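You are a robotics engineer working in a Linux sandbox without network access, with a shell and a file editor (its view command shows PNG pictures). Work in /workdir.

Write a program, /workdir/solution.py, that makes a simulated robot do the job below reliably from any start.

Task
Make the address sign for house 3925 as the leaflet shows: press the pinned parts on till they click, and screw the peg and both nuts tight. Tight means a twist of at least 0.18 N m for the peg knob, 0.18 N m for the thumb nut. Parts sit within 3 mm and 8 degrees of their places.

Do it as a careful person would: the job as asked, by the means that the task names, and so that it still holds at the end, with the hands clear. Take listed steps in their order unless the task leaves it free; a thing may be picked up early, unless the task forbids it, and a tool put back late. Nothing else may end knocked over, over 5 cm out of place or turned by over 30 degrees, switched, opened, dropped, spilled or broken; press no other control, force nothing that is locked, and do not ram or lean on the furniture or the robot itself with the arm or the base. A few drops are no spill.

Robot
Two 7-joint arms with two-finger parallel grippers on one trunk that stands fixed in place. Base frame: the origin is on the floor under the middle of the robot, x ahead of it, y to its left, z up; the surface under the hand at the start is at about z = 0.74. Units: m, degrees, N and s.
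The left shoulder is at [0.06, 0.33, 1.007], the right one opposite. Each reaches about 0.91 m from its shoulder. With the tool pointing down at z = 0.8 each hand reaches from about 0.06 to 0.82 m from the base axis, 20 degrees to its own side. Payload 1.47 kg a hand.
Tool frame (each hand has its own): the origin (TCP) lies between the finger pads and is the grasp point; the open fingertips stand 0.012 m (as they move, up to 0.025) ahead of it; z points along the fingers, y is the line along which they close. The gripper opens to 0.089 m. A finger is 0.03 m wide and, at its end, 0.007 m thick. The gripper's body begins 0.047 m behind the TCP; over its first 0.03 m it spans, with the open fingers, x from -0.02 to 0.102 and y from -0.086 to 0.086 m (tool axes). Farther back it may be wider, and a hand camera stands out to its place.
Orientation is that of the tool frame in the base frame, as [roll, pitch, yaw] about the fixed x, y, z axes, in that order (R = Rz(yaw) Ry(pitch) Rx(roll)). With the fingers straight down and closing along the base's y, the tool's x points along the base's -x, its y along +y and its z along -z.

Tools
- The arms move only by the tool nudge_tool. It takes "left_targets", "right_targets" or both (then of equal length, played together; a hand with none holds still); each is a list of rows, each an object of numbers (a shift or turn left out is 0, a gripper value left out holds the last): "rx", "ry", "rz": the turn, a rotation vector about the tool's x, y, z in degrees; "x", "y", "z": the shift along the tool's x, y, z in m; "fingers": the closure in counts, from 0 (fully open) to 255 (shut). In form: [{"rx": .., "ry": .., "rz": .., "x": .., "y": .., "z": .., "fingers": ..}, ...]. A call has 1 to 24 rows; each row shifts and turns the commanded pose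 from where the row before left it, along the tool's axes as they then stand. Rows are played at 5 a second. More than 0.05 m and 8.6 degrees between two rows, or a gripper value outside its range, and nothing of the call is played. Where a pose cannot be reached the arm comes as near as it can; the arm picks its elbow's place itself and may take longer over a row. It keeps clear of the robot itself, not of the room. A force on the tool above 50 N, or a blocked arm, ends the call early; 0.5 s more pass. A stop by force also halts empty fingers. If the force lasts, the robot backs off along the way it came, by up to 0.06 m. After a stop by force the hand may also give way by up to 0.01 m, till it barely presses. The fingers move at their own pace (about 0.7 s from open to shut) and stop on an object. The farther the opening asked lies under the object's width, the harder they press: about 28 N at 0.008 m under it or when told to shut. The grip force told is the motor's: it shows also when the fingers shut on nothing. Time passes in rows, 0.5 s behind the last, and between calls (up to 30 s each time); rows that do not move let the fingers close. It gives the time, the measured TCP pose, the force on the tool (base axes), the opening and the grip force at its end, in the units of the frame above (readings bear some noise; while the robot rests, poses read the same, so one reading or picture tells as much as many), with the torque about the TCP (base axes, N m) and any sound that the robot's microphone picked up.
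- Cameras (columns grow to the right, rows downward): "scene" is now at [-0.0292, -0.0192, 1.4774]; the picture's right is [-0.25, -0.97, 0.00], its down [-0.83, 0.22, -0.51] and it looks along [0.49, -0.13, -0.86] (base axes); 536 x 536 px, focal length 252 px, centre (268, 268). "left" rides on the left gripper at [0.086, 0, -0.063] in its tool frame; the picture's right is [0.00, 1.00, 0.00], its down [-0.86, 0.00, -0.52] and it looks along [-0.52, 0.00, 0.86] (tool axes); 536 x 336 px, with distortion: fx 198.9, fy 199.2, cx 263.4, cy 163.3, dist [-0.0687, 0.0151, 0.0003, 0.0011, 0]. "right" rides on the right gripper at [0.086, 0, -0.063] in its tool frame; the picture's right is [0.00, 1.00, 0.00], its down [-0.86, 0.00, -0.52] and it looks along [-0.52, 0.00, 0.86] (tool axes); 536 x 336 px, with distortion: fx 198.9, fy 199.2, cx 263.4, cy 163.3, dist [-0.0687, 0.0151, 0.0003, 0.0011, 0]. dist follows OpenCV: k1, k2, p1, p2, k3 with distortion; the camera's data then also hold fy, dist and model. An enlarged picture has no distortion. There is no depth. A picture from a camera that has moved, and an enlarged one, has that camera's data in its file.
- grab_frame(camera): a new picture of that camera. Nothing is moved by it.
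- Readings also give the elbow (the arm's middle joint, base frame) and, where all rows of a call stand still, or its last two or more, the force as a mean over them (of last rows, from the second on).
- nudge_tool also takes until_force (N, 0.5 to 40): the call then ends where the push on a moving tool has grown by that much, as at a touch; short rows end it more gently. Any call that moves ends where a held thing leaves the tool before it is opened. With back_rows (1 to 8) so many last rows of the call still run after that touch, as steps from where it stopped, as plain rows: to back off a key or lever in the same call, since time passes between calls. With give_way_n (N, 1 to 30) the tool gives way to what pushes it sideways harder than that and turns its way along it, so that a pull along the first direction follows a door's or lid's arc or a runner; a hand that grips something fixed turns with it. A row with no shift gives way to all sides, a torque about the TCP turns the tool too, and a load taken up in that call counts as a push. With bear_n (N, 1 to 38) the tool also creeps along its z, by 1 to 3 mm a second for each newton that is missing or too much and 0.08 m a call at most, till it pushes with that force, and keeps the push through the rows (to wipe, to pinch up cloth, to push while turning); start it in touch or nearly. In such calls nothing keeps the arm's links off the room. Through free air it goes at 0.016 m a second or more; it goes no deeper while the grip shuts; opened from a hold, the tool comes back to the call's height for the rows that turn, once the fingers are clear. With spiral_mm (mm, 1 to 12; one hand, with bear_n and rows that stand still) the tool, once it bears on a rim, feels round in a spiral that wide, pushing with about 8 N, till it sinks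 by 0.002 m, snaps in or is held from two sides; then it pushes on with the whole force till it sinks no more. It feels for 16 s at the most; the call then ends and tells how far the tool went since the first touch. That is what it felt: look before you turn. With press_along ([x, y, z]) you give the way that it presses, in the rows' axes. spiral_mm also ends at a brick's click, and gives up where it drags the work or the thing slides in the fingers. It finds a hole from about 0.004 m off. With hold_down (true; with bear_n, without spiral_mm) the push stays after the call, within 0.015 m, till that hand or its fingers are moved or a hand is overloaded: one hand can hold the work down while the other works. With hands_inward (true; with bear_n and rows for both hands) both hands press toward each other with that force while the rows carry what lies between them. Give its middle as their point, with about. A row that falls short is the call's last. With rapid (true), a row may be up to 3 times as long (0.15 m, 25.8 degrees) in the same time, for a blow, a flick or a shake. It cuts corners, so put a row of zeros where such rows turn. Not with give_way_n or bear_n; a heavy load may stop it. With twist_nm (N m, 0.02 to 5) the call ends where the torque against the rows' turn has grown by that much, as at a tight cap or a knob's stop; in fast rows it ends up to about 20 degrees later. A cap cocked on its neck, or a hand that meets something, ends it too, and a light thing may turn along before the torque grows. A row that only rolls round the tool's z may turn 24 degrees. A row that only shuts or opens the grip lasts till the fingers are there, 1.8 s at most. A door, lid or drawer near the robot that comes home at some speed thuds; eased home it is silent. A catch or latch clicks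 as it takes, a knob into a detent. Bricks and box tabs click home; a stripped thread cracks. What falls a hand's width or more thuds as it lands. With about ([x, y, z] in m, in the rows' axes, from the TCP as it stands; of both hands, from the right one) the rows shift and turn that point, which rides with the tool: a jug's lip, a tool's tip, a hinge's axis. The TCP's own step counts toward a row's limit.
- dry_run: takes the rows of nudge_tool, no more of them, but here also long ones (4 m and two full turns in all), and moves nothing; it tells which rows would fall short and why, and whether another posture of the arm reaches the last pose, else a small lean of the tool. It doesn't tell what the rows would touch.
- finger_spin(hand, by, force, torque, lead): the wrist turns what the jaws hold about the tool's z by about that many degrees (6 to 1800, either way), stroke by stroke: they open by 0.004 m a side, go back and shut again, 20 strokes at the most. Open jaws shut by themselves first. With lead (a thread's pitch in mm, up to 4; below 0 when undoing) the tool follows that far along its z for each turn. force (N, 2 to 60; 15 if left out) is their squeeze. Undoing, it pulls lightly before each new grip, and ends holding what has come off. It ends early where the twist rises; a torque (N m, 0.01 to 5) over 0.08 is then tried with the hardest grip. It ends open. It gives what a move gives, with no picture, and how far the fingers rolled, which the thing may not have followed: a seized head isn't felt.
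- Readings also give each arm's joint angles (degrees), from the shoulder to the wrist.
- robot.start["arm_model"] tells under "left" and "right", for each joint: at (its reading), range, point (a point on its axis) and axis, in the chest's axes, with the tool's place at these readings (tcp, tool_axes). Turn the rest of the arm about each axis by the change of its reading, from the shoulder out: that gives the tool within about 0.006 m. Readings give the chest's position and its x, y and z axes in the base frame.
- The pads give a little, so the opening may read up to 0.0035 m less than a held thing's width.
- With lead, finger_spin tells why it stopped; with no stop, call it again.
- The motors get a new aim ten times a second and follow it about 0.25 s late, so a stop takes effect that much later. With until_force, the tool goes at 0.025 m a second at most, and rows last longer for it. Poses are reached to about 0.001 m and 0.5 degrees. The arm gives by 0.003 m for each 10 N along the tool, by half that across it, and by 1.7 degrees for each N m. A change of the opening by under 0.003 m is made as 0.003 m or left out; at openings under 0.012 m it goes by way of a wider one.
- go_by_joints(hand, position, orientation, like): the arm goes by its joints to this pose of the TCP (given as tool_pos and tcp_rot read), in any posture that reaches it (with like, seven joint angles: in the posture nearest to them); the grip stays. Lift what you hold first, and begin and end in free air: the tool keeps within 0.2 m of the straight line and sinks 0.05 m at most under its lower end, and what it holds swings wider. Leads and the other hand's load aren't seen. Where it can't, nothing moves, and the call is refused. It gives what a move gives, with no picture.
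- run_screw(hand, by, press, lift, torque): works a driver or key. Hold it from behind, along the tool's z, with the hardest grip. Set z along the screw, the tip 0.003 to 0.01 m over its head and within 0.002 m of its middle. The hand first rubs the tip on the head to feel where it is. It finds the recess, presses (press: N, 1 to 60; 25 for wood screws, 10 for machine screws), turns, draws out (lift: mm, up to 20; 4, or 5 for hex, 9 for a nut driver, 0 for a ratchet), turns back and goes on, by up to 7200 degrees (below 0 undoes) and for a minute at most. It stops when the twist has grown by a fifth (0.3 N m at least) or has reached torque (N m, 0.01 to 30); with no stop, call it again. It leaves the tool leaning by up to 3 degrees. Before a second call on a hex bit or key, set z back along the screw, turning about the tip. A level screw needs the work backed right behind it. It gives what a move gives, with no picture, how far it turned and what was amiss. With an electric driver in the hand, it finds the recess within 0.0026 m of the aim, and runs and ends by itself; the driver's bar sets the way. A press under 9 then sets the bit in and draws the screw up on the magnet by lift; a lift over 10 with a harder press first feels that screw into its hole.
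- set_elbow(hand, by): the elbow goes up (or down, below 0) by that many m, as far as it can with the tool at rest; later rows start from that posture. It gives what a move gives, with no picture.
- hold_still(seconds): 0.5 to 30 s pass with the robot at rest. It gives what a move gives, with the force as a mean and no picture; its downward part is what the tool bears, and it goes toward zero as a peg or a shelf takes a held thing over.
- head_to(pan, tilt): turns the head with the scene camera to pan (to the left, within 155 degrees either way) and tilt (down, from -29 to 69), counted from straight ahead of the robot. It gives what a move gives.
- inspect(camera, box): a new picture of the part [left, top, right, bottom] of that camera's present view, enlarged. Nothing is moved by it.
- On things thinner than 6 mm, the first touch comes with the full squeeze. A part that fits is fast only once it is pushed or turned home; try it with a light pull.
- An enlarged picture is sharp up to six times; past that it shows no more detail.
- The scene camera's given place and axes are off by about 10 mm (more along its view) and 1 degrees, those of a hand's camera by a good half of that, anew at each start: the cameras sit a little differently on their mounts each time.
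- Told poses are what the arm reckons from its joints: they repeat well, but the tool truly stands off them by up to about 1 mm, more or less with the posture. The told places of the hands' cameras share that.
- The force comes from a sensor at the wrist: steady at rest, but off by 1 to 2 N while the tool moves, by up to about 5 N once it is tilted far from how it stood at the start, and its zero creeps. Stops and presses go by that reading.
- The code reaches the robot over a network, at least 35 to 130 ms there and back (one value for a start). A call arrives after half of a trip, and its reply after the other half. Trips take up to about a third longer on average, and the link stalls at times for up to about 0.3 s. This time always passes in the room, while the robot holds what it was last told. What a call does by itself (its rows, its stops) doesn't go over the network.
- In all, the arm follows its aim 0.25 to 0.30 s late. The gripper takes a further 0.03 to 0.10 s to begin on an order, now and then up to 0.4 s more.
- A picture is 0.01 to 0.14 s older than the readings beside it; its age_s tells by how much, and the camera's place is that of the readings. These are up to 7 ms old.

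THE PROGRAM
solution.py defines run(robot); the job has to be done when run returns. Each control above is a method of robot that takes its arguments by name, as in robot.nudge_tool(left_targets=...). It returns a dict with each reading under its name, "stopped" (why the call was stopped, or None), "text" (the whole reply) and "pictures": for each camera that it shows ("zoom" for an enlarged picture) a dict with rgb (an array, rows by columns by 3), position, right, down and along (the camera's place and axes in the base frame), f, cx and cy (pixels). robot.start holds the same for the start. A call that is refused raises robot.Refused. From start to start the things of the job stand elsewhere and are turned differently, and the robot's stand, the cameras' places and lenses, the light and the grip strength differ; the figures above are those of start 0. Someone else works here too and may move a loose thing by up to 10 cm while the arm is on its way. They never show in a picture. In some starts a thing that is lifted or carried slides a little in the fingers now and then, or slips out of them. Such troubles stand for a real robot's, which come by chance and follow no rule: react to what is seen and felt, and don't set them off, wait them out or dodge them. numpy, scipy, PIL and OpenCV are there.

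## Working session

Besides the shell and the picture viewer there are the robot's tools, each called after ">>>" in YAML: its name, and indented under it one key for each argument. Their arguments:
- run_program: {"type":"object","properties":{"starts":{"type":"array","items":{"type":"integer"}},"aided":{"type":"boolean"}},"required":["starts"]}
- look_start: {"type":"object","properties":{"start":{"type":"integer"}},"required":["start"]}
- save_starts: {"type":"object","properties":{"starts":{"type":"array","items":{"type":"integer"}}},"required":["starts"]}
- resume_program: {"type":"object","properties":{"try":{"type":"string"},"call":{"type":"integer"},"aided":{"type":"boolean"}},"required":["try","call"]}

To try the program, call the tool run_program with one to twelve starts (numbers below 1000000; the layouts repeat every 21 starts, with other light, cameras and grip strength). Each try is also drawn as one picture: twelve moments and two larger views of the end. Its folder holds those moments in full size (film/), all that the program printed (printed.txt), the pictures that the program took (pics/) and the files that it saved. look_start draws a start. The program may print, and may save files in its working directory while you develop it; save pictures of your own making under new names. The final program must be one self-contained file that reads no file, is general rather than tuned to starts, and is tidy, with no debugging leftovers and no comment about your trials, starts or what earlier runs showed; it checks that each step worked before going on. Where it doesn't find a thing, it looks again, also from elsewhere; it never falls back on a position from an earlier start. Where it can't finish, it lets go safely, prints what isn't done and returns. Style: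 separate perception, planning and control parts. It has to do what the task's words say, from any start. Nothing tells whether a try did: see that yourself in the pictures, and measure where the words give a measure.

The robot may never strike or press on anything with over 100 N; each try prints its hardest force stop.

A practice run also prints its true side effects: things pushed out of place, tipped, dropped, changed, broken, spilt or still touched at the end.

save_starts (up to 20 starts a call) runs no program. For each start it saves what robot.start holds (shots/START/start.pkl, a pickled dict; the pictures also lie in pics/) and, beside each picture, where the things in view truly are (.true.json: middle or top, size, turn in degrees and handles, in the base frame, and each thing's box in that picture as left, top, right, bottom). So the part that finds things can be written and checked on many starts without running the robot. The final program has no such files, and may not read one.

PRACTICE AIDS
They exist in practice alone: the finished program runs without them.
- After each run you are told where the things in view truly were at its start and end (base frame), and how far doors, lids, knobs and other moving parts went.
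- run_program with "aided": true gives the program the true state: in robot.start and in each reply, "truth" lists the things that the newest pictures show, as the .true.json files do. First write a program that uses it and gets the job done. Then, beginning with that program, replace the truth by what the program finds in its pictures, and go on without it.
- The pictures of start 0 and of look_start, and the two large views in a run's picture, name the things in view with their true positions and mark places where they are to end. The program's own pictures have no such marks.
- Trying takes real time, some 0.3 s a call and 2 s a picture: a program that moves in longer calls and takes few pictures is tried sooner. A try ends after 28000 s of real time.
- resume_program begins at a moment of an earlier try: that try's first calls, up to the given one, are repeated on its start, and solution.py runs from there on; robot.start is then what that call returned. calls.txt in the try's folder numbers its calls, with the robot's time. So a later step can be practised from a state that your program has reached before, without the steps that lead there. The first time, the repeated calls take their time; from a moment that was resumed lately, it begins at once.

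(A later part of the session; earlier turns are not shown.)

```bash
cd /workdir; cat src/60_arm.py src/80_fitter.py src/90_main.py
```

```text
# ======================================================================================
# Control
# ======================================================================================

TIGHTENING = 0.25
THREAD_PITCH = 1.0


class Setback(Exception):
    """A step did not work out; it may be tried again."""


def frame_box(picture, camera, points, margin):
    """The box round the points in a camera's plain picture."""
    local = apply(inverse(camera), points)
    flat = local[:, :2] / np.maximum(local[:, 2:], 0.02)
    k1, k2 = picture.get('dist', (0, 0))[:2]
    r2 = np.minimum(np.sum(flat ** 2, 1, keepdims=True), 2.5)
    pixels = picture['f'] * flat * (1 + k1 * r2 + k2 * r2 ** 2) + [picture['cx'], picture['cy']]
    size = np.array(picture['rgb'].shape[1::-1])
    half = np.clip(np.max((np.ptp(pixels, axis=0) / 2 + margin) / size), 1 / 12, 1 / 2) * size
    middle = np.clip((pixels.min(0) + pixels.max(0)) / 2, half, size - half)
    return [int(value) for value in np.r_[middle - half, middle + half]]


def raised(tool, height):
    return pose((*tool[:2, 3], max(tool[2, 3], height)), tool[:3, :3])


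class Arm:
    """One arm with its gripper and camera."""

    FREE_HEIGHT = 0.95

    def __init__(self, robot, side):
        self.robot, self.side = robot, side
        self.sign = 1 if side == 'left' else -1
        self.chain = Chain(robot.start, side)
        self.lens = robot.start['pictures'][side]
        self.correction, self.grey = np.eye(4), np.zeros(3)
        self.plank = None
        self.aim = None
        self.snaps = 0
        self.parked = False
        self.read(robot.start)

    def read(self, reply):
        def reading(name):
            return np.array(reply[f'{self.side}_{name}'], float)

        self.tool = pose(reading('tool_pos'), Rotation.from_euler('xyz', reading('tcp_rot'), degrees=True).as_matrix())
        self.joints, self.gap = reading('joint angles'), float(reading('finger_gap'))
        self.snaps += any(line.startswith('heard') and ('snap' in line or 'click' in line)
                          for line in reply['text'].splitlines())
        if self.aim is None or reply['stopped']:
            self.aim = self.tool
        return reply

    def nudge(self, rows, **options):
        self.parked = False
        return self.read(self.robot.nudge_tool(**{f'{self.side}_targets': rows}, **options))

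    def rows_through(self, waypoints, stride):
        """Yields each row along straight lines through the waypoints, with the pose it leads to."""
        previous = self.aim
        for target in waypoints:
            start, (distance, angle) = previous, apart(target, previous)
            count = int(max(distance / stride, angle / 8.3)) + 1
            for k in range(1, count + 1):
                aim = moved(start, difference(target, start) * k / count)
                step = inverse(previous) @ aim
                values = np.r_[step[:3, 3], Rotation.from_matrix(step[:3, :3]).as_rotvec(degrees=True)]
                yield dict(zip(('x', 'y', 'z', 'rx', 'ry', 'rz'), values.tolist())), aim
                previous = aim

    def feel(self, *waypoints, stride=0.032, **options):
        """Moves along straight lines; returns why it was stopped, or None."""
        steps = list(self.rows_through(waypoints, stride))
        for first in range(0, len(steps), 24):
            rows, aims = zip(*steps[first:first + 24])
            self.aim = aims[-1]
            stopped = self.nudge(list(rows), **options)['stopped']
            if stopped:
                return stopped
        return None

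    def glide(self, *waypoints, **options):
        """Moves along straight lines that ought to be free."""
        stopped = self.feel(*waypoints, **options)
        if stopped:
            raise Setback(f'the {self.side} hand was stopped: {stopped}')

    def staging(self, tool):
        """A pose in free air over the tool's, drawn in toward the shoulder where it is out of reach."""
        inward = unit((self.chain.pivots[0] - tool[:3, 3]) * [1, 1, 0])
        for pull in (0, 0.04, 0.08, 0.12):
            high = shift(*pull * inward) @ raised(tool, self.FREE_HEIGHT)
            if self.chain.solve(high) is not None:
                return high
        return raised(tool, self.FREE_HEIGHT)

    def rise(self):
        if self.aim[2, 3] < self.FREE_HEIGHT - 0.002:
            self.glide(raised(self.aim, min(self.aim[2, 3] + 0.06, self.FREE_HEIGHT)), self.staging(self.aim))

    def travel(self, target):
        """Takes the empty hand to the target by way of free air, into the elbow-up posture."""
        self.rise()
        high = self.staging(target)
        joints = self.chain.solve(high)
        if joints is None:
            raise Setback('a pose is out of reach')
        angles = Rotation.from_matrix(high[:3, :3]).as_euler('xyz', degrees=True)
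        try:
            reply = self.robot.go_by_joints(hand=self.side, position=high[:3, 3].tolist(),
                                            orientation=angles.tolist(), like=joints.tolist())
        except self.robot.Refused as refusal:
            raise Setback(f'no way to a pose: {refusal}') from refusal
        self.aim, self.parked = high, False
        if self.read(reply)['stopped']:
            raise Setback(f"the {self.side} arm was stopped: {reply['stopped']}")
        if apart(target, high)[0] > MM:
            self.glide(target)

    def park(self):
        if not self.parked:
            self.travel(pointing_down((0.25, 0.62 * self.sign, 1.05), 180))
            self.parked = True

    def set_gap(self, gap):
        self.nudge([{'fingers': int(np.clip(round(255 * (1 - gap / (FULLY_OPEN + 0.0007))), 0, 255))}])

    def holds(self, width):
        return -5 * MM < self.gap - width < 4 * MM

    def bear(self, force, **options):
        """Pushes along the fingers with that force."""
        self.nudge([{}] * 6, bear_n=force, **options)
        self.aim = self.tool

    def spin(self, degrees):
        """Turns a threaded part with the fingers; tells whether it became tight."""
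        reply = self.read(self.robot.finger_spin(hand=self.side, by=degrees, force=15, torque=TIGHTENING,
                                                 lead=np.sign(degrees) * THREAD_PITCH))
        self.aim = self.tool
        return 'rose to the torque' in reply['text']

    def shoot(self, box):
        """A view of that box of the hand camera's picture, taken at rest."""
        self.read(self.robot.hold_still(seconds=0.5))
        picture = self.robot.inspect(camera=self.side, box=box)['pictures']['zoom']
        blinds = [(self.tool, low - MM, high + MM) for low, high in hand_boxes(self.gap)[:10]]
        return View(picture, self.correction, blinds, self.grey)

    def look(self, points, margin):
        """An enlarged view of the points, with a margin in pixels of the plain picture."""
        return self.shoot(frame_box(self.lens, self.tool @ CAMERA_MOUNT @ self.correction, points, margin))


class Fitter:
    """Picks the parts up, sets them on their seats and makes them fast."""

    HOVER = 8 * MM

    def __init__(self, scout):
        self.scout, self.bench, self.planner = scout, scout.bench, scout.planner
        self.arm = None
        self.move = None
        self.held = None

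    def height_over(self, seat):
        """How far the held part stands above the seat."""
        return (self.arm.tool @ self.held)[2, 3] - seat[2, 3]

    def pick(self, move):
        """Closes the fingers on the part."""
        part, stance = move.part, move.pick
        arm = self.arm = self.scout.use(stance.side)
        arm.travel(stance.tool @ shift(z=-APPROACH))
        arm.set_gap(stance.gap)
        frame = self.scout.confirm(arm, part)
        tool = frame @ stance.grip.tool
        stopped = arm.feel(tool @ shift(z=-0.04), tool, until_force=7)
        if apart(arm.tool, tool)[0] > 3 * MM:
            arm.glide(arm.aim @ shift(z=-0.03))
            self.bench.forget(part)
            raise Setback('something is in the way of the fingers' if stopped else 'the arm falls short')
        arm.set_gap(max(stance.grip.width - 0.010, 0))
        self.move, self.held = move, inverse(arm.tool) @ frame
        self.check_hold()

    def check_hold(self):
        if not self.arm.holds(self.move.pick.grip.width):
            self.held = None
            self.bench.forget(self.move.part)
            raise Setback('it is not in the fingers')

    def carry(self, end):
        """Takes the held part to that tool pose, over whatever lies between."""
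        arm = self.arm
        twist = arm.chain.twist(arm.joints, arm.aim, end)
        route = self.planner.route(self.move.part, self.held, arm.gap, arm.aim, end, twist)
        stopped = arm.feel(route[0], stride=0.016) or arm.feel(*route[1:], end)
        self.check_hold()
        if stopped:
            raise Setback(f'the carry was stopped: {stopped}')

    def release(self, gap):
        """Opens the fingers and draws them clear of the part."""
        arm, part = self.arm, self.move.part
        frame, self.held = arm.tool @ self.held, None
        arm.set_gap(gap)
        tips = apply(arm.aim, (0, 0, fingertips(gap)))
        arm.glide(arm.aim @ shift(z=-(part.corners(frame)[:, 2].max() - tips[2] + 0.008) / -arm.aim[2, 2]), stride=0.015)

    def set_down(self, put):
        """Leaves the held part on the mat."""
        arm, part = self.arm, self.move.part
        tool = put.part_pose @ inverse(self.held)
        self.carry(shift(z=0.02) @ tool)
        if arm.feel(shift(z=-3 * MM) @ tool, stride=3 * MM, until_force=3):
            arm.glide(shift(z=0.5 * MM) @ arm.aim)
        self.check_hold()
        self.bench.poses[part] = arm.tool @ self.held
        self.bench.doubtful.add(part)
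        self.release(put.gap)

    def aim_at_seat(self, seat):
        """Hovers over the seat till the picture shows the held part right above it; returns the seat."""
        arm, part = self.arm, self.move.part
        for _ in range(4):
            view = arm.look(np.r_[part.corners(arm.tool @ self.held), part.corners(seat)], 14)
            self.check_hold()
            sighting = sight_held(part, arm.tool @ self.held, view, self.bench.others(part))
            if sighting.confidence < LIKELY:
                raise Setback('it does not show in the fingers')
            self.held = inverse(arm.tool) @ sighting.frame
            place = sight_seat(part, view, self.bench, sighting.frame)
            if place.confidence < FAINT:
                self.bench.fitted.remove(part.base)
                self.bench.forget(part.base)
                raise Setback(f'the {part.base.name} is not in its place')
            seat = nearest(part.twins(place.frame), sighting.frame)
            if part.symmetry > 2:
                seat = level(seat[:3, 3], heading_of(sighting.frame))
            hover = shift(z=part.depth * MM + self.HOVER) @ seat @ inverse(self.held)
            distance, angle = apart(hover, arm.tool)
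            if slant_of(hover) > (6 if part.threaded else 25):
                raise Setback('it has tipped in the fingers')
            if distance < 3 * MM and angle < 2.5:
                return seat
            arm.glide(hover, stride=0.01)
        raise Setback('it keeps shifting in the fingers')

    def insert(self, seat):
        """Lowers the held part onto its pins or stud; returns the seat."""
        arm, part = self.arm, self.move.part
        depth = part.depth * MM
        self.carry(shift(z=depth + self.HOVER) @ seat @ inverse(self.held))
        for _ in range(3):
            seat = self.aim_at_seat(seat)
            goal = seat @ inverse(self.held)
            arm.feel(shift(z=depth + 3 * MM) @ goal, stride=4 * MM, until_force=8)
            arm.feel(shift(z=-2 * MM) @ goal, stride=2 * MM, until_force=4)
            self.check_hold()
            if part.threaded:
                entered = self.height_over(seat) < depth + 2.5 * MM
            else:
                arm.bear(10)
                if self.height_over(seat) > 3.5 * MM:
                    arm.bear(12, spiral_mm=3)
                entered = self.height_over(seat) < 3.5 * MM
            self.check_hold()
            if entered:
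                return seat
            arm.glide(shift(z=depth + self.HOVER) @ goal, stride=5 * MM)
        raise Setback('it does not go onto its pins')

    def press(self, part, seat, snaps):
        """Presses on the part with the shut fingers till the arm has heard more than `snaps` clicks."""
        arm = self.arm
        heading = heading_of(arm.aim @ inverse(DOWN))
        clear = part.corners(seat)[:, 2].max() + 8 * MM + fingertips(0)
        arm.set_gap(0)
        for push, forces in zip([*part.pushes, part.pushes[0]], [(22, 38), (38,), (38,), (38,)]):
            tool = pointing_down(apply(seat, np.array(push) * MM) + fingertips(0) * UP, heading)
            arm.glide(raised(tool, clear), shift(z=6 * MM) @ tool, stride=0.015)
            arm.feel(shift(z=-3 * MM) @ tool, stride=3 * MM, until_force=4)
            for force in forces:
                if arm.snaps == snaps:
                    arm.bear(force)
            arm.glide(raised(arm.aim, clear), stride=0.015)
            if arm.snaps > snaps:
                return
        raise Setback('it does not click')

    def screw(self, seat):
        """Turns the held part down its stud till it is tight, and lets go."""
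        arm, move = self.arm, self.move
        heading = heading_of(arm.aim @ inverse(DOWN))
        height = inverse(self.held)[2, 3]
        self.held = None
        for _ in range(5):
            tight = arm.spin(1800)
            heading = heading_of(arm.aim @ inverse(DOWN))
            if tight:
                break
            arm.glide(pointing_down((*seat[:2, 3], max(arm.tool[2, 3], seat[2, 3] + height)), heading))
            arm.set_gap(move.pick.grip.width - 0.010)
            self.check_hold()
        arm.glide(arm.aim @ shift(z=-0.03), stride=0.015)
        if not tight:
            raise Setback('it does not get tight')

    def verify(self, part, seat):
        """Checks by a close view that the part sits on its seat."""
        arm, others = self.arm, self.bench.others(part)
        arm.glide(arm.aim @ shift(z=-0.025))
        view = arm.look(part.corners(seat), 14)
        frame = refine(part.shape, seat, [view], spread(0.7 * MM, 3 * MM, 2, 2), others, (3, 2, 1.2, 0.7, 0.45))
        distance, angle = apart(frame, seat)
        if edge_share(part.shape, frame, [view], others)[0] < 0.4 or distance > 2.5 * MM or angle > 6:
            raise Setback('it does not sit on its seat')

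    def fit(self, move):
        """Carries out a final move. A part that already stands on its pins is only made fast."""
        part = move.part
        placed = self.bench.on_seat(part)
        snaps = self.scout.arms[move.pick.side].snaps
        self.pick(move)
        seat = level((*(self.arm.tool @ self.held)[:2, 3], move.put.part_pose[2, 3]),
                     heading_of(self.arm.tool @ self.held)) if placed else self.insert(move.put.part_pose)
        self.bench.poses[part] = seat
        self.bench.doubtful.add(part)
        if part.threaded:
            self.screw(seat)
        else:
            self.release(move.put.gap)
        if not part.pushes:
            self.verify(part, seat)
        elif self.arm.snaps == snaps:
            self.press(part, seat, snaps)
        self.bench.doubtful.discard(part)
        self.bench.fitted.append(part)

    def carry_out(self, move):
        if move.final:
            self.fit(move)
        else:
            self.pick(move)
            self.set_down(move.put)

    def free_hand(self):
        """After a setback: puts down what the hand still holds, and lifts the open hand."""
        if self.held is not None:
            try:
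                put = self.planner.put_down(self.move, self.arm.tool, self.held)
                if put is not None:
                    self.set_down(put)
            except Setback as setback:
                print(f'{self.move.part.name}: {setback}')
        if self.held is not None:
            self.arm.feel(shift(z=-0.12) @ self.arm.aim, stride=5 * MM, until_force=4)
            self.bench.forget(self.move.part)
            self.held = None
        if self.move is not None:
            self.arm.set_gap(max(self.arm.gap, self.move.pick.grip.width + 0.006))
            self.arm.feel(self.arm.aim @ shift(z=-0.03), stride=0.015)
        self.move = None


ATTEMPTS = 9


def build(scout, parts):
    """Fits the parts in order, and gives up at one that has had all its attempts."""
    bench, fitter = scout.bench, Fitter(scout)
    attempts = Counter()
    while loose := [part for part in parts if part not in bench.fitted]:
        part = loose[0]
        attempts[part] += 1
        if attempts[part] > ATTEMPTS:
            return
        try:
            scout.locate(part, loose)
            move = scout.planner.next_move(part)
            if move is not None and move.part in bench.doubtful:
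                scout.locate(move.part, loose)
                move = scout.planner.next_move(part)
            if move is None:
                bench.forget(part)
                raise Setback('there is no way to take it')
            fitter.carry_out(move)
            fitter.move = None
        except (Setback, scout.robot.Refused) as setback:
            print(f'{part.name}: {setback}')
            fitter.free_hand()


def run(robot):
    parts = sign_parts()
    arms = {side: Arm(robot, side) for side in ('left', 'right')}
    scout = Scout(robot, arms)
    try:
        scout.set_up(parts)
        build(scout, parts)
    except (Setback, robot.Refused) as setback:
        print(f'Stopped: {setback}')
    for arm in arms.values():
        try:
            arm.park()
        except (Setback, robot.Refused) as setback:
            print(f'The {arm.side} arm is not parked: {setback}')
    undone = [part.name for part in parts if part not in scout.bench.fitted]
    print(f"Not done: {', '.join(undone)}." if undone else 'The sign is complete.')
```

```bash
cd /workdir; cat src/70_scout.py src/45_plan.py src/25_bench.py
```

```text
class Scout:
    """Moves the cameras to find the plank and the parts, and keeps the bench up to date."""

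    WIDE, NARROW = [93, 0, 433, 212], [133, 62, 393, 223]

    def __init__(self, robot, arms):
        self.robot, self.arms = robot, arms
        self.bench = Bench(plank_shape(), None)
        self.planner = Planner(self.bench, {side: arm.chain for side, arm in arms.items()})
        self.overview = []
        self.surveys = 0

    def use(self, side):
        """That arm, once the other one is out of its way."""
        for arm in self.arms.values():
            if arm.side != side:
                arm.park()
        if self.arms[side].plank is not None:
            self.bench.plank = self.arms[side].plank
        return self.arms[side]

    def set_up(self, parts):
        """Finds the plank, calibrates both hand cameras on it and takes stock of the parts."""
        for arm in self.arms.values():
            arm.park()
        for pan, tilt in ((0, 55), (-15, 48), (15, 62)):
            self.robot.head_to(pan=pan, tilt=tilt)
            self.bench.plank = find_plank(self.bench.plank_shape, self.robot.grab_frame(camera='scene')['pictures']['scene'])
            self.overview = []
            if self.bench.plank is not None and all(self.calibrate(self.use(side)) for side in self.arms):
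                take_stock(parts, self.overview, self.bench)
                return
        raise Setback('the plank was not found')

    def overlook(self, arm):
        """Views of this arm's half of the table; each survey takes them from other places."""
        back, aside, heading = ((0.17, 0, 180), (0.15, -0.05, 165), (0.19, 0.05, 195))[self.surveys % 3]
        views = []
        for along in (0.33, 0.08) if arm.sign > 0 else (-0.42, -0.17):
            arm.travel(pointing_down(self.bench.plank[:3, 3] + [-back, along + aside, 0.325], heading, -17))
            views.append(arm.shoot(self.WIDE))
        return views

    def calibrate(self, arm):
        """Fits the arm's camera and the plank to each other; tells whether the plank showed."""
        shape, views = self.bench.plank_shape, self.overlook(arm)
        overview = views[:]
        plank, arm.correction = calibrate(shape, self.bench.plank, views, 2 * MM)
        spot = apply(plank, (0, 0.22 * arm.sign, PLANK_TOP))
        for heading, lean in ((180, -15), (180 - 45 * arm.sign, -25), (90, 0), (270, 0)):
            camera = pointing_down((0, 0, 0), heading, lean) @ CAMERA_MOUNT
            tool = pointing_down(spot - 0.22 * camera[:3, 2] - camera[:3, 3], heading, lean)
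            if arm.chain.solve(tool) is not None:
                arm.travel(tool)
                views.append(arm.shoot(self.NARROW))
        plank, arm.correction = calibrate(shape, plank, views, 4 * MM)
        if edge_share(shape, plank, views)[0] < 0.35:
            arm.correction = np.eye(4)
            return False
        plank[2, 3] = self.touch(arm, plank) - PLANK_TOP
        plank, arm.correction = calibrate(shape, plank, views, 0.05 * MM)
        self.bench.plank = arm.plank = level(plank[:3, 3], heading_of(plank))
        arm.grey = mat_grey(overview, plank)
        for view in overview:
            view.grey = arm.grey
        self.overview += overview
        return True

    @staticmethod
    def touch(arm, plank):
        """The height of the plank's top, felt with the shut fingers."""
        for y in (0.12, 0.19):
            spot = apply(plank, (-0.045, y * arm.sign, PLANK_TOP + fingertips(0)))
            arm.travel(pointing_down(spot + 0.04 * UP, 180))
            arm.set_gap(0)
            if not arm.feel(pointing_down(spot + 0.008 * UP, 180), until_force=5):
                arm.feel(pointing_down(spot - 0.008 * UP, 180), stride=2 * MM, until_force=3)
            error = arm.tool[2, 3] - spot[2]
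            arm.glide(pointing_down(spot + 0.08 * UP, 180))
            arm.set_gap(FULLY_OPEN)
            if abs(error) < 5 * MM:
                return plank[2, 3] + PLANK_TOP + error
        return plank[2, 3] + PLANK_TOP

    def survey(self, parts):
        """Looks over the whole table anew for these parts."""
        self.surveys += 1
        self.overview = []
        for side in sorted(self.arms, key=lambda side: self.arms[side].parked):
            arm = self.use(side)
            arm.rise()
            arm.set_gap(FULLY_OPEN)
            self.overview += self.overlook(arm)
        take_stock(parts, self.overview, self.bench)

    def examine(self, part, spot):
        """Looks at the spot closely from several sides; tells whether the part lies there."""
        side, tools = self.planner.viewpoints(part, spot)
        arm, views = self.use(side), []
        reach = part.shape.radius + 0.018
        for tool in tools:
            arm.travel(tool)
            if arm.gap < 0.08:
                arm.set_gap(FULLY_OPEN)
            views.append(arm.look(box_corners(shift(*spot), (-reach, -reach, 0), (reach, reach, 0)), 4))
        sighting = sight_leaning(part, spot, views, self.bench) if views else Sighting()
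        if sighting.confidence < CLOSE:
            return False
        self.bench.settle(part, sighting.frame)
        return True

    def locate(self, part, loose):
        """Makes sure that the bench holds the part's true pose."""
        bench = self.bench
        if part in bench.doubtful and not self.examine(part, apply(bench.poses[part], part.shape.middle)):
            bench.forget(part)
        if part not in bench.poses:
            self.survey(loose)
        if part not in bench.poses or part in bench.doubtful:
            spots = [apply(each.frame, part.shape.middle) for each in search(part, self.overview, bench.area, bench)]
            if not any(self.examine(part, spot) for spot in distinct(spots, 0.02)[:3]):
                bench.forget(part)
                raise Setback('it was not found')

    def confirm(self, arm, part):
        """The part's pose from just above it. If it is not where it was, the bench learns that."""
        bench, known = self.bench, self.bench.poses[part]
        view = arm.look(part.corners(known), 22)
        if bench.lies_level(part):
            middle = apply(known, part.shape.middle)[:2]
            sighting = sight_lying(part, known, [view], bench)
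            elsewhere = surest(search(part, [view], (middle - 0.03, middle + 0.03), bench))
            if elsewhere.confidence > sighting.confidence + 0.03:
                sighting = elsewhere
        else:
            sighting = sight(part, known, [view], spread(MM, 0.7 * MM, 1.5, 1.5), bench.others(part))
        if sighting.confidence < LIKELY:
            bench.forget(part)
            raise Setback('it is no longer where it was')
        frame = nearest(part.twins(sighting.frame), known)
        distance, angle = apart(frame, known)
        if distance > 4 * MM or (angle > 6 and part.symmetry != ROUND):
            bench.note(part, sighting)
            raise Setback('it has been moved')
        return frame


PICK_MARGINS = (0.016, 0.011, 0.007, 0.004)
PUT_MARGINS = (0.010, 0.006, 0.004)
STEEPEST = 56.0
CARRY_HEIGHT = 0.04


def clearance(tool, gap, points, sweep=0.0):
    """The hand's least distance to the points as it comes in along its axis over `sweep` metres."""
    local = apply(inverse(tool), points)
    boxes = hand_boxes(gap) - [[0, 0, sweep], [0, 0, 0]]
    near = np.all((local > boxes[:, 0].min(0) - 0.01) & (local < boxes[:, 1].max(0) + 0.01), 1)
    outside = np.maximum(boxes[:, None, 0] - local[near], local[near] - boxes[:, None, 1])
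    return np.linalg.norm(np.maximum(outside, 0), axis=2).min(initial=0.01)


def slant_of(tool):
    return 180 - tilt_of(tool)


@dataclass
class Grip:
    """The tool's pose in the part's frame. Only a straight grip will do for fitting the part."""
    tool: np.ndarray
    width: float
    cost: float
    straight: bool


def grips_for(part):
    grips = []
    for x, y, z, heading, width in part.pinches:
        for flip, pitch, slide, rise in product((0, 180), (0, -20, 20, -35, 35, -52, 52), (0, -7, 7), (0, 2, 4)):
            pivot = level(np.array([x, y, z + 5]) * MM, heading + flip) @ turn('y', pitch) @ DOWN
            tool = pivot @ shift(slide * MM, 0, (5 - rise) * MM - fingertips(width * MM))
            cost = abs(x) / 20 + width / 30 + abs(pitch) / 25 + abs(slide) / 3 + rise
            grips.append(Grip(tool, width * MM, cost, pitch == 0 and not (slide and part.threaded)))
    return grips


@dataclass
class Stance:
    """An arm at a part with its jaws open by `gap`."""
    side: str
    grip: Grip
    part_pose: np.ndarray
    gap: float
    cost: float

    @property
    def tool(self):
        return self.part_pose @ self.grip.tool


@dataclass
class Move:
    """Takes a part to its seat if `final`, else to a free place on the mat."""
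    part: Part
    pick: Stance
    put: Stance
    final: bool

    @property
    def cost(self):
        return self.pick.cost + self.put.cost + apart(self.pick.tool, self.put.tool)[1] / 200


class Site:
    """The room that the hand has round one spot, apart from the part that it handles."""

    def __init__(self, bench, chains, part, spot):
        self.chains = chains
        things = np.r_[bench.obstacles(part), bench.fence()]
        self.things = things[np.linalg.norm(things - spot, axis=1) < 0.3]
        steps = np.arange(-0.09, 0.09, 2.5 * MM)
        self.floor = np.stack(np.meshgrid(steps, steps, [0.0]), -1).reshape(-1, 3) + spot
        self.floor[:, 2] = bench.ground(self.floor)

    def stances(self, frame, grip, margins, sides):
        """The stances with which the open hand fits round the part in that pose."""
        tool = frame @ grip.tool
        if slant_of(tool) > STEEPEST or clearance(tool, grip.width, self.floor) < 1.2 * MM:
            return
        rooms = [min(clearance(tool, grip.width + margin, self.things, 0.1), margin / 2,
                     8 * MM if clearance(tool, grip.width + margin, self.floor) > MM else 0)
                 for margin in margins]
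        best = int(np.argmax(rooms))
        for side in sides if rooms[best] > 0.8 * MM else ():
            strain = self.chains[side].strain(tool)
            if strain is not None:
                cost = grip.cost / 2 + strain + 6 * MM / rooms[best] + slant_of(tool) / 20
                yield Stance(side, grip, frame, grip.width + margins[best], cost)


class Planner:
    """Chooses the arm, the grip and the way for each part."""

    def __init__(self, bench, chains):
        self.bench, self.chains = bench, chains

    def site(self, part, frame):
        return Site(self.bench, self.chains, part, apply(frame, part.shape.middle))

    def next_move(self, part):
        """The move that fits the part, or else one that prepares for that; None if there is none."""
        bench = self.bench
        frame, seat = bench.poses[part], part.place_on(bench.plank)
        loose = [other for other in bench.poses if other is not part and other not in bench.fitted]
        for other in loose:
            if bench.distance(other, part, seat) < 0.012:
                return self.aside(other)
        leaning = tilt_of(frame) > 6 and part.shape.radius < 0.05
        move = (None if leaning else self.direct(part, frame)) or self.aside(part, then_fit=True)
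        for other in sorted(loose, key=lambda other: bench.distance(other, part, frame)):
            if move is None and bench.distance(other, part, frame) < 0.035:
                move = self.aside(other)
        return move

    def picks(self, part, frame, straight):
        """The best stances for taking the part from that pose."""
        site = self.site(part, frame)
        grips = sorted((grip for grip in grips_for(part) if grip.straight or not straight),
                       key=lambda grip: grip.cost / 2 + slant_of(frame @ grip.tool) / 20)
        stances = (stance for grip in grips for stance in site.stances(frame, grip, PICK_MARGINS, self.chains))
        return sorted(islice(stances, 48), key=lambda stance: stance.cost)

    def direct(self, part, frame):
        """The best move that takes the part from that pose straight to its seat."""
        seat = part.place_on(self.bench.plank)
        site, moves = self.site(part, seat), []
        for pick in self.picks(part, frame, straight=True):
            moves += [Move(part, pick, put, True) for twin in part.twins(seat)
                      for put in site.stances(twin, pick.grip, PUT_MARGINS, [pick.side])]
            if len(moves) > 20:
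                break
        return min(moves, key=lambda move: move.cost, default=None)

    def aside(self, part, then_fit=False):
        """A move to a free place on the mat; with `then_fit`, one from which the part can be fitted."""
        frame = self.bench.poses[part]
        picks = self.picks(part, frame, straight=False)[:12]
        for resting in islice(self.free_places(part, frame), 40 if picks else 0):
            moves = [Move(part, pick, put, False) for pick in picks for put in self.puts(part, resting, pick)]
            if moves and (not then_fit or self.direct(part, resting)):
                return min(moves, key=lambda move: move.cost)
        return None

    def put_down(self, move, tool, held):
        """A stance that leaves a part, held as it now is, at a free place on the mat; or None."""
        pick = replace(move.pick, grip=replace(move.pick.grip, tool=inverse(held)))
        for resting in islice(self.free_places(move.part, tool @ held), 60):
            puts = list(self.puts(move.part, resting, pick))
            if puts:
                return min(puts, key=lambda put: put.cost)
        return None

    def puts(self, part, resting, pick):
        """Stances that leave the part at a resting place, from as low as the fingers allow."""
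        site = self.site(part, resting)
        for twin in part.twins(resting)[::1 + part.symmetry // 8]:
            lowest = min(box_corners(twin @ pick.grip.tool, *box)[:, 2].min() for box in hand_boxes(pick.gap))
            lift = max(resting[2, 3] + 1.5 * MM - lowest, 0)
            if lift < 0.012:
                yield from site.stances(shift(z=lift) @ twin, pick.grip, PUT_MARGINS, [pick.side])

    def free_places(self, part, frame):
        """Level poses on the mat with room all round, those on the way to the seat first."""
        bench, shape = self.bench, part.shape
        things = cKDTree(bench.obstacles(part)[::4, :2])
        ends = np.array([apply(frame, shape.middle), part.place_on(bench.plank)[:3, 3]])
        spots = apply(bench.plank, [(x, y, 0) for x in (-0.135, -0.17, -0.205) for y in np.arange(-0.4, 0.41, 0.04)])
        spots = spots[np.argsort(np.linalg.norm(spots[:, None] - ends, axis=2) @ [1, 0.9])]
        for room, spot in product((0.03, 0.015), spots):
            for heading in (0, 90, 180, 270)[:1 if part.symmetry > 2 else 4]:
                resting = level(spot, heading_of(bench.plank) + heading) @ shift(*-shape.middle[:2])
                skin = apply(resting, shape.skin[::9])
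                if np.ptp(bench.ground(skin)) < MM and things.query(skin[:, :2])[0].min() > room:
                    yield resting

    def route(self, part, held, gap, start, end, twist):
        """Tool poses from above the start to above the end, turning by `twist` about the vertical."""
        things = self.bench.obstacles(part)
        rest = difference(turn('z', -twist) @ end, start)[3:]
        count = int(max(np.linalg.norm((end - start)[:2, 3]) / 0.03, (abs(twist) + np.degrees(np.linalg.norm(rest))) / 8))
        poses, heights = [], []
        for share in np.linspace(0, 1, count + 2):
            axes = turn('z', twist * share) @ moved(start, np.r_[0, 0, 0, rest * share])
            tool = pose(start[:3, 3] + share * (end - start)[:3, 3], axes[:3, :3])
            near = things[np.linalg.norm((things - tool[:3, 3])[:, :2], axis=1) < 0.18]
            lifts = []
            for box in [(tool @ held, part.shape.low, part.shape.high), *((tool, *box) for box in hand_boxes(gap))]:
                corners = box_corners(*box)
                under = np.all((near > corners.min(0) - 0.015)[:, :2] & (near < corners.max(0) + 0.015)[:, :2], 1)
                top = max(near[under, 2].max(initial=0) + 0.014, self.bench.plank[2, 3] + CARRY_HEIGHT)
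                lifts.append(top - corners[:, 2].min())
            poses.append(tool)
            heights.append(tool[2, 3] + max(lifts))
        heights = [max(heights[max(k - 1, 0):k + 2]) for k in range(len(heights))]
        return [pose((*tool[:2, 3], height), tool[:3, :3]) for tool, height in zip(poses, heights)]

    def viewpoints(self, part, spot):
        """An arm, and its poses for close views of the spot from different sides."""
        site = Site(self.bench, self.chains, part, spot)
        above = spot + (0.11 + part.shape.radius / 3) * UP
        tools = [pointing_down(above, heading) for heading in (180, 90, 270, 0, 135, 225)]
        tools = [tool for tool in tools if clearance(tool, FULLY_OPEN, site.things) >= 0.01]
        options = [(side, [tool for tool in tools if self.chains[side].solve(tool) is not None][:3])
                   for side in sorted(self.chains, reverse=spot[1] < 0)]
        return max(options, key=lambda option: len(option[1]))


class Bench:
    """What is known of the table: the plank, the mat under it, and where each part lies.

    Parts in `doubtful` have only been glimpsed, or do not lie level on even ground.
    """

    def __init__(self, plank_shape, plank):
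        self.plank_shape, self.plank = plank_shape, plank
        self.poses = {}
        self.fitted = []
        self.doubtful = set()

    @property
    def area(self):
        """The corners (low, high) of the region in which parts are looked for."""
        return self.plank[:2, 3] + [-0.29, -0.6], self.plank[:2, 3] + [0.14, 0.56]

    def ground(self, points):
        """The height of the table, the mat, the plank or its stops under each point."""
        local = apply(inverse(self.plank), points)[..., :2]
        on_mat = np.all((local > MAT_LOW) & (local < MAT_HIGH), -1)
        on_plank = np.all(np.abs(local) < self.plank_shape.high[:2], -1)
        on_stop = np.all(np.abs(local[..., None, :] - STOPS[:, :2]) < STOPS[:, 2:], -1).any(-1)
        return self.plank[2, 3] - MAT_THICKNESS * ~on_mat + PLANK_TOP * on_plank + STOP_HEIGHT * on_stop

    def laid_level(self, shape, frame):
        """The pose set level on the ground, or None where the shape could not rest like that."""
        middle = apply(frame, shape.middle)
        height = self.ground(middle)
        frame = level((*middle[:2], height), heading_of(frame)) @ shift(*-shape.middle[:2])
        support = apply(frame, shape.middle + 5 * MM * np.c_[[1, -1, 0, 0], [0, 0, 1, -1], np.zeros(4)])
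        skin = apply(frame, shape.skin[::3] - MM * shape.skin_normals[::3])
        even = np.ptp(self.ground(support)) < MM and np.all(self.ground(skin) < skin[:, 2] + MM)
        return frame if even and height < self.plank[2, 3] + MM else None

    def lies_level(self, part):
        resting = self.laid_level(part.shape, self.poses[part])
        return resting is not None and np.all(np.array(apart(resting, self.poses[part])) < [2.5 * MM, 3.5])

    def on_seat(self, part):
        """Whether the part stands on its pins or its stud."""
        frame = self.poses[part]
        seat = nearest(part.twins(part.place_on(self.plank)), frame)
        x, y, z = (frame[:3, 3] - seat[:3, 3]) / MM
        highest = part.depth + 1 if part.threaded else 3.5
        return np.hypot(x, y) < 2.5 and z < highest and tilt_of(frame) < 5 and (
            part.symmetry > 2 or apart(frame, seat)[1] < 5)

    def others(self, part):
        return [(other.shape, frame) for other, frame in self.poses.items() if other is not part]

    def obstacles(self, part):
        """Points on the other parts and on the plank's pins."""
        skin = self.plank_shape.skin
        return np.concatenate([apply(self.plank, skin[skin[:, 2] > PLANK_TOP + MM]),
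                               *(apply(frame, shape.skin) for shape, frame in self.others(part))])

    def fence(self):
        """Points that keep the hands from the leaflet behind the work."""
        points = np.meshgrid([0.17], np.arange(-0.3, 0.3, 0.01), np.arange(0, 0.3, 0.01))
        return apply(self.plank, np.stack(points, -1).reshape(-1, 3))

    def distance(self, other, part, frame):
        """How far the other part lies from this part in that pose, seen from above."""
        outline = cKDTree(apply(self.poses[other], other.shape.skin[::5])[:, :2])
        return outline.query(apply(frame, part.shape.skin[::5])[:, :2])[0].min()

    def way(self, other, part):
        """How far the other part lies from this part's seat, seen from above."""
        if other not in self.poses:
            return np.inf
        return np.linalg.norm((self.poses[other] - part.place_on(self.plank))[:2, 3])

    def is_free(self, part, frame):
        """Whether the pose keeps out of the other parts."""
        points = apply(frame, part.shape.skin[::5] - 2 * MM * part.shape.skin_normals[::5])
        return all(np.mean(shape.matter(apply(inverse(other), points)) > 0) < 0.1
                   for shape, other in self.others(part))

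    def note(self, part, sighting):
        self.forget(part)
        if sighting.confidence > FAINT:
            self.poses[part] = sighting.frame
            if sighting.confidence < LIKELY or not sighting.level:
                self.doubtful.add(part)

    def settle(self, part, frame):
        """Notes a pose that close views have shown."""
        self.poses[part] = frame
        self.doubtful.discard(part)
        if self.lies_level(part):
            self.poses[part] = self.laid_level(part.shape, frame)

    def swap(self, part, other):
        """Lets two parts that look alike change their roles."""
        roles = {part: other, other: part}
        self.poses = {roles.get(each, each): frame for each, frame in self.poses.items()}
        self.doubtful = {roles.get(each, each) for each in self.doubtful}

    def forget(self, part):
        self.poses.pop(part, None)
        self.doubtful.discard(part)
```

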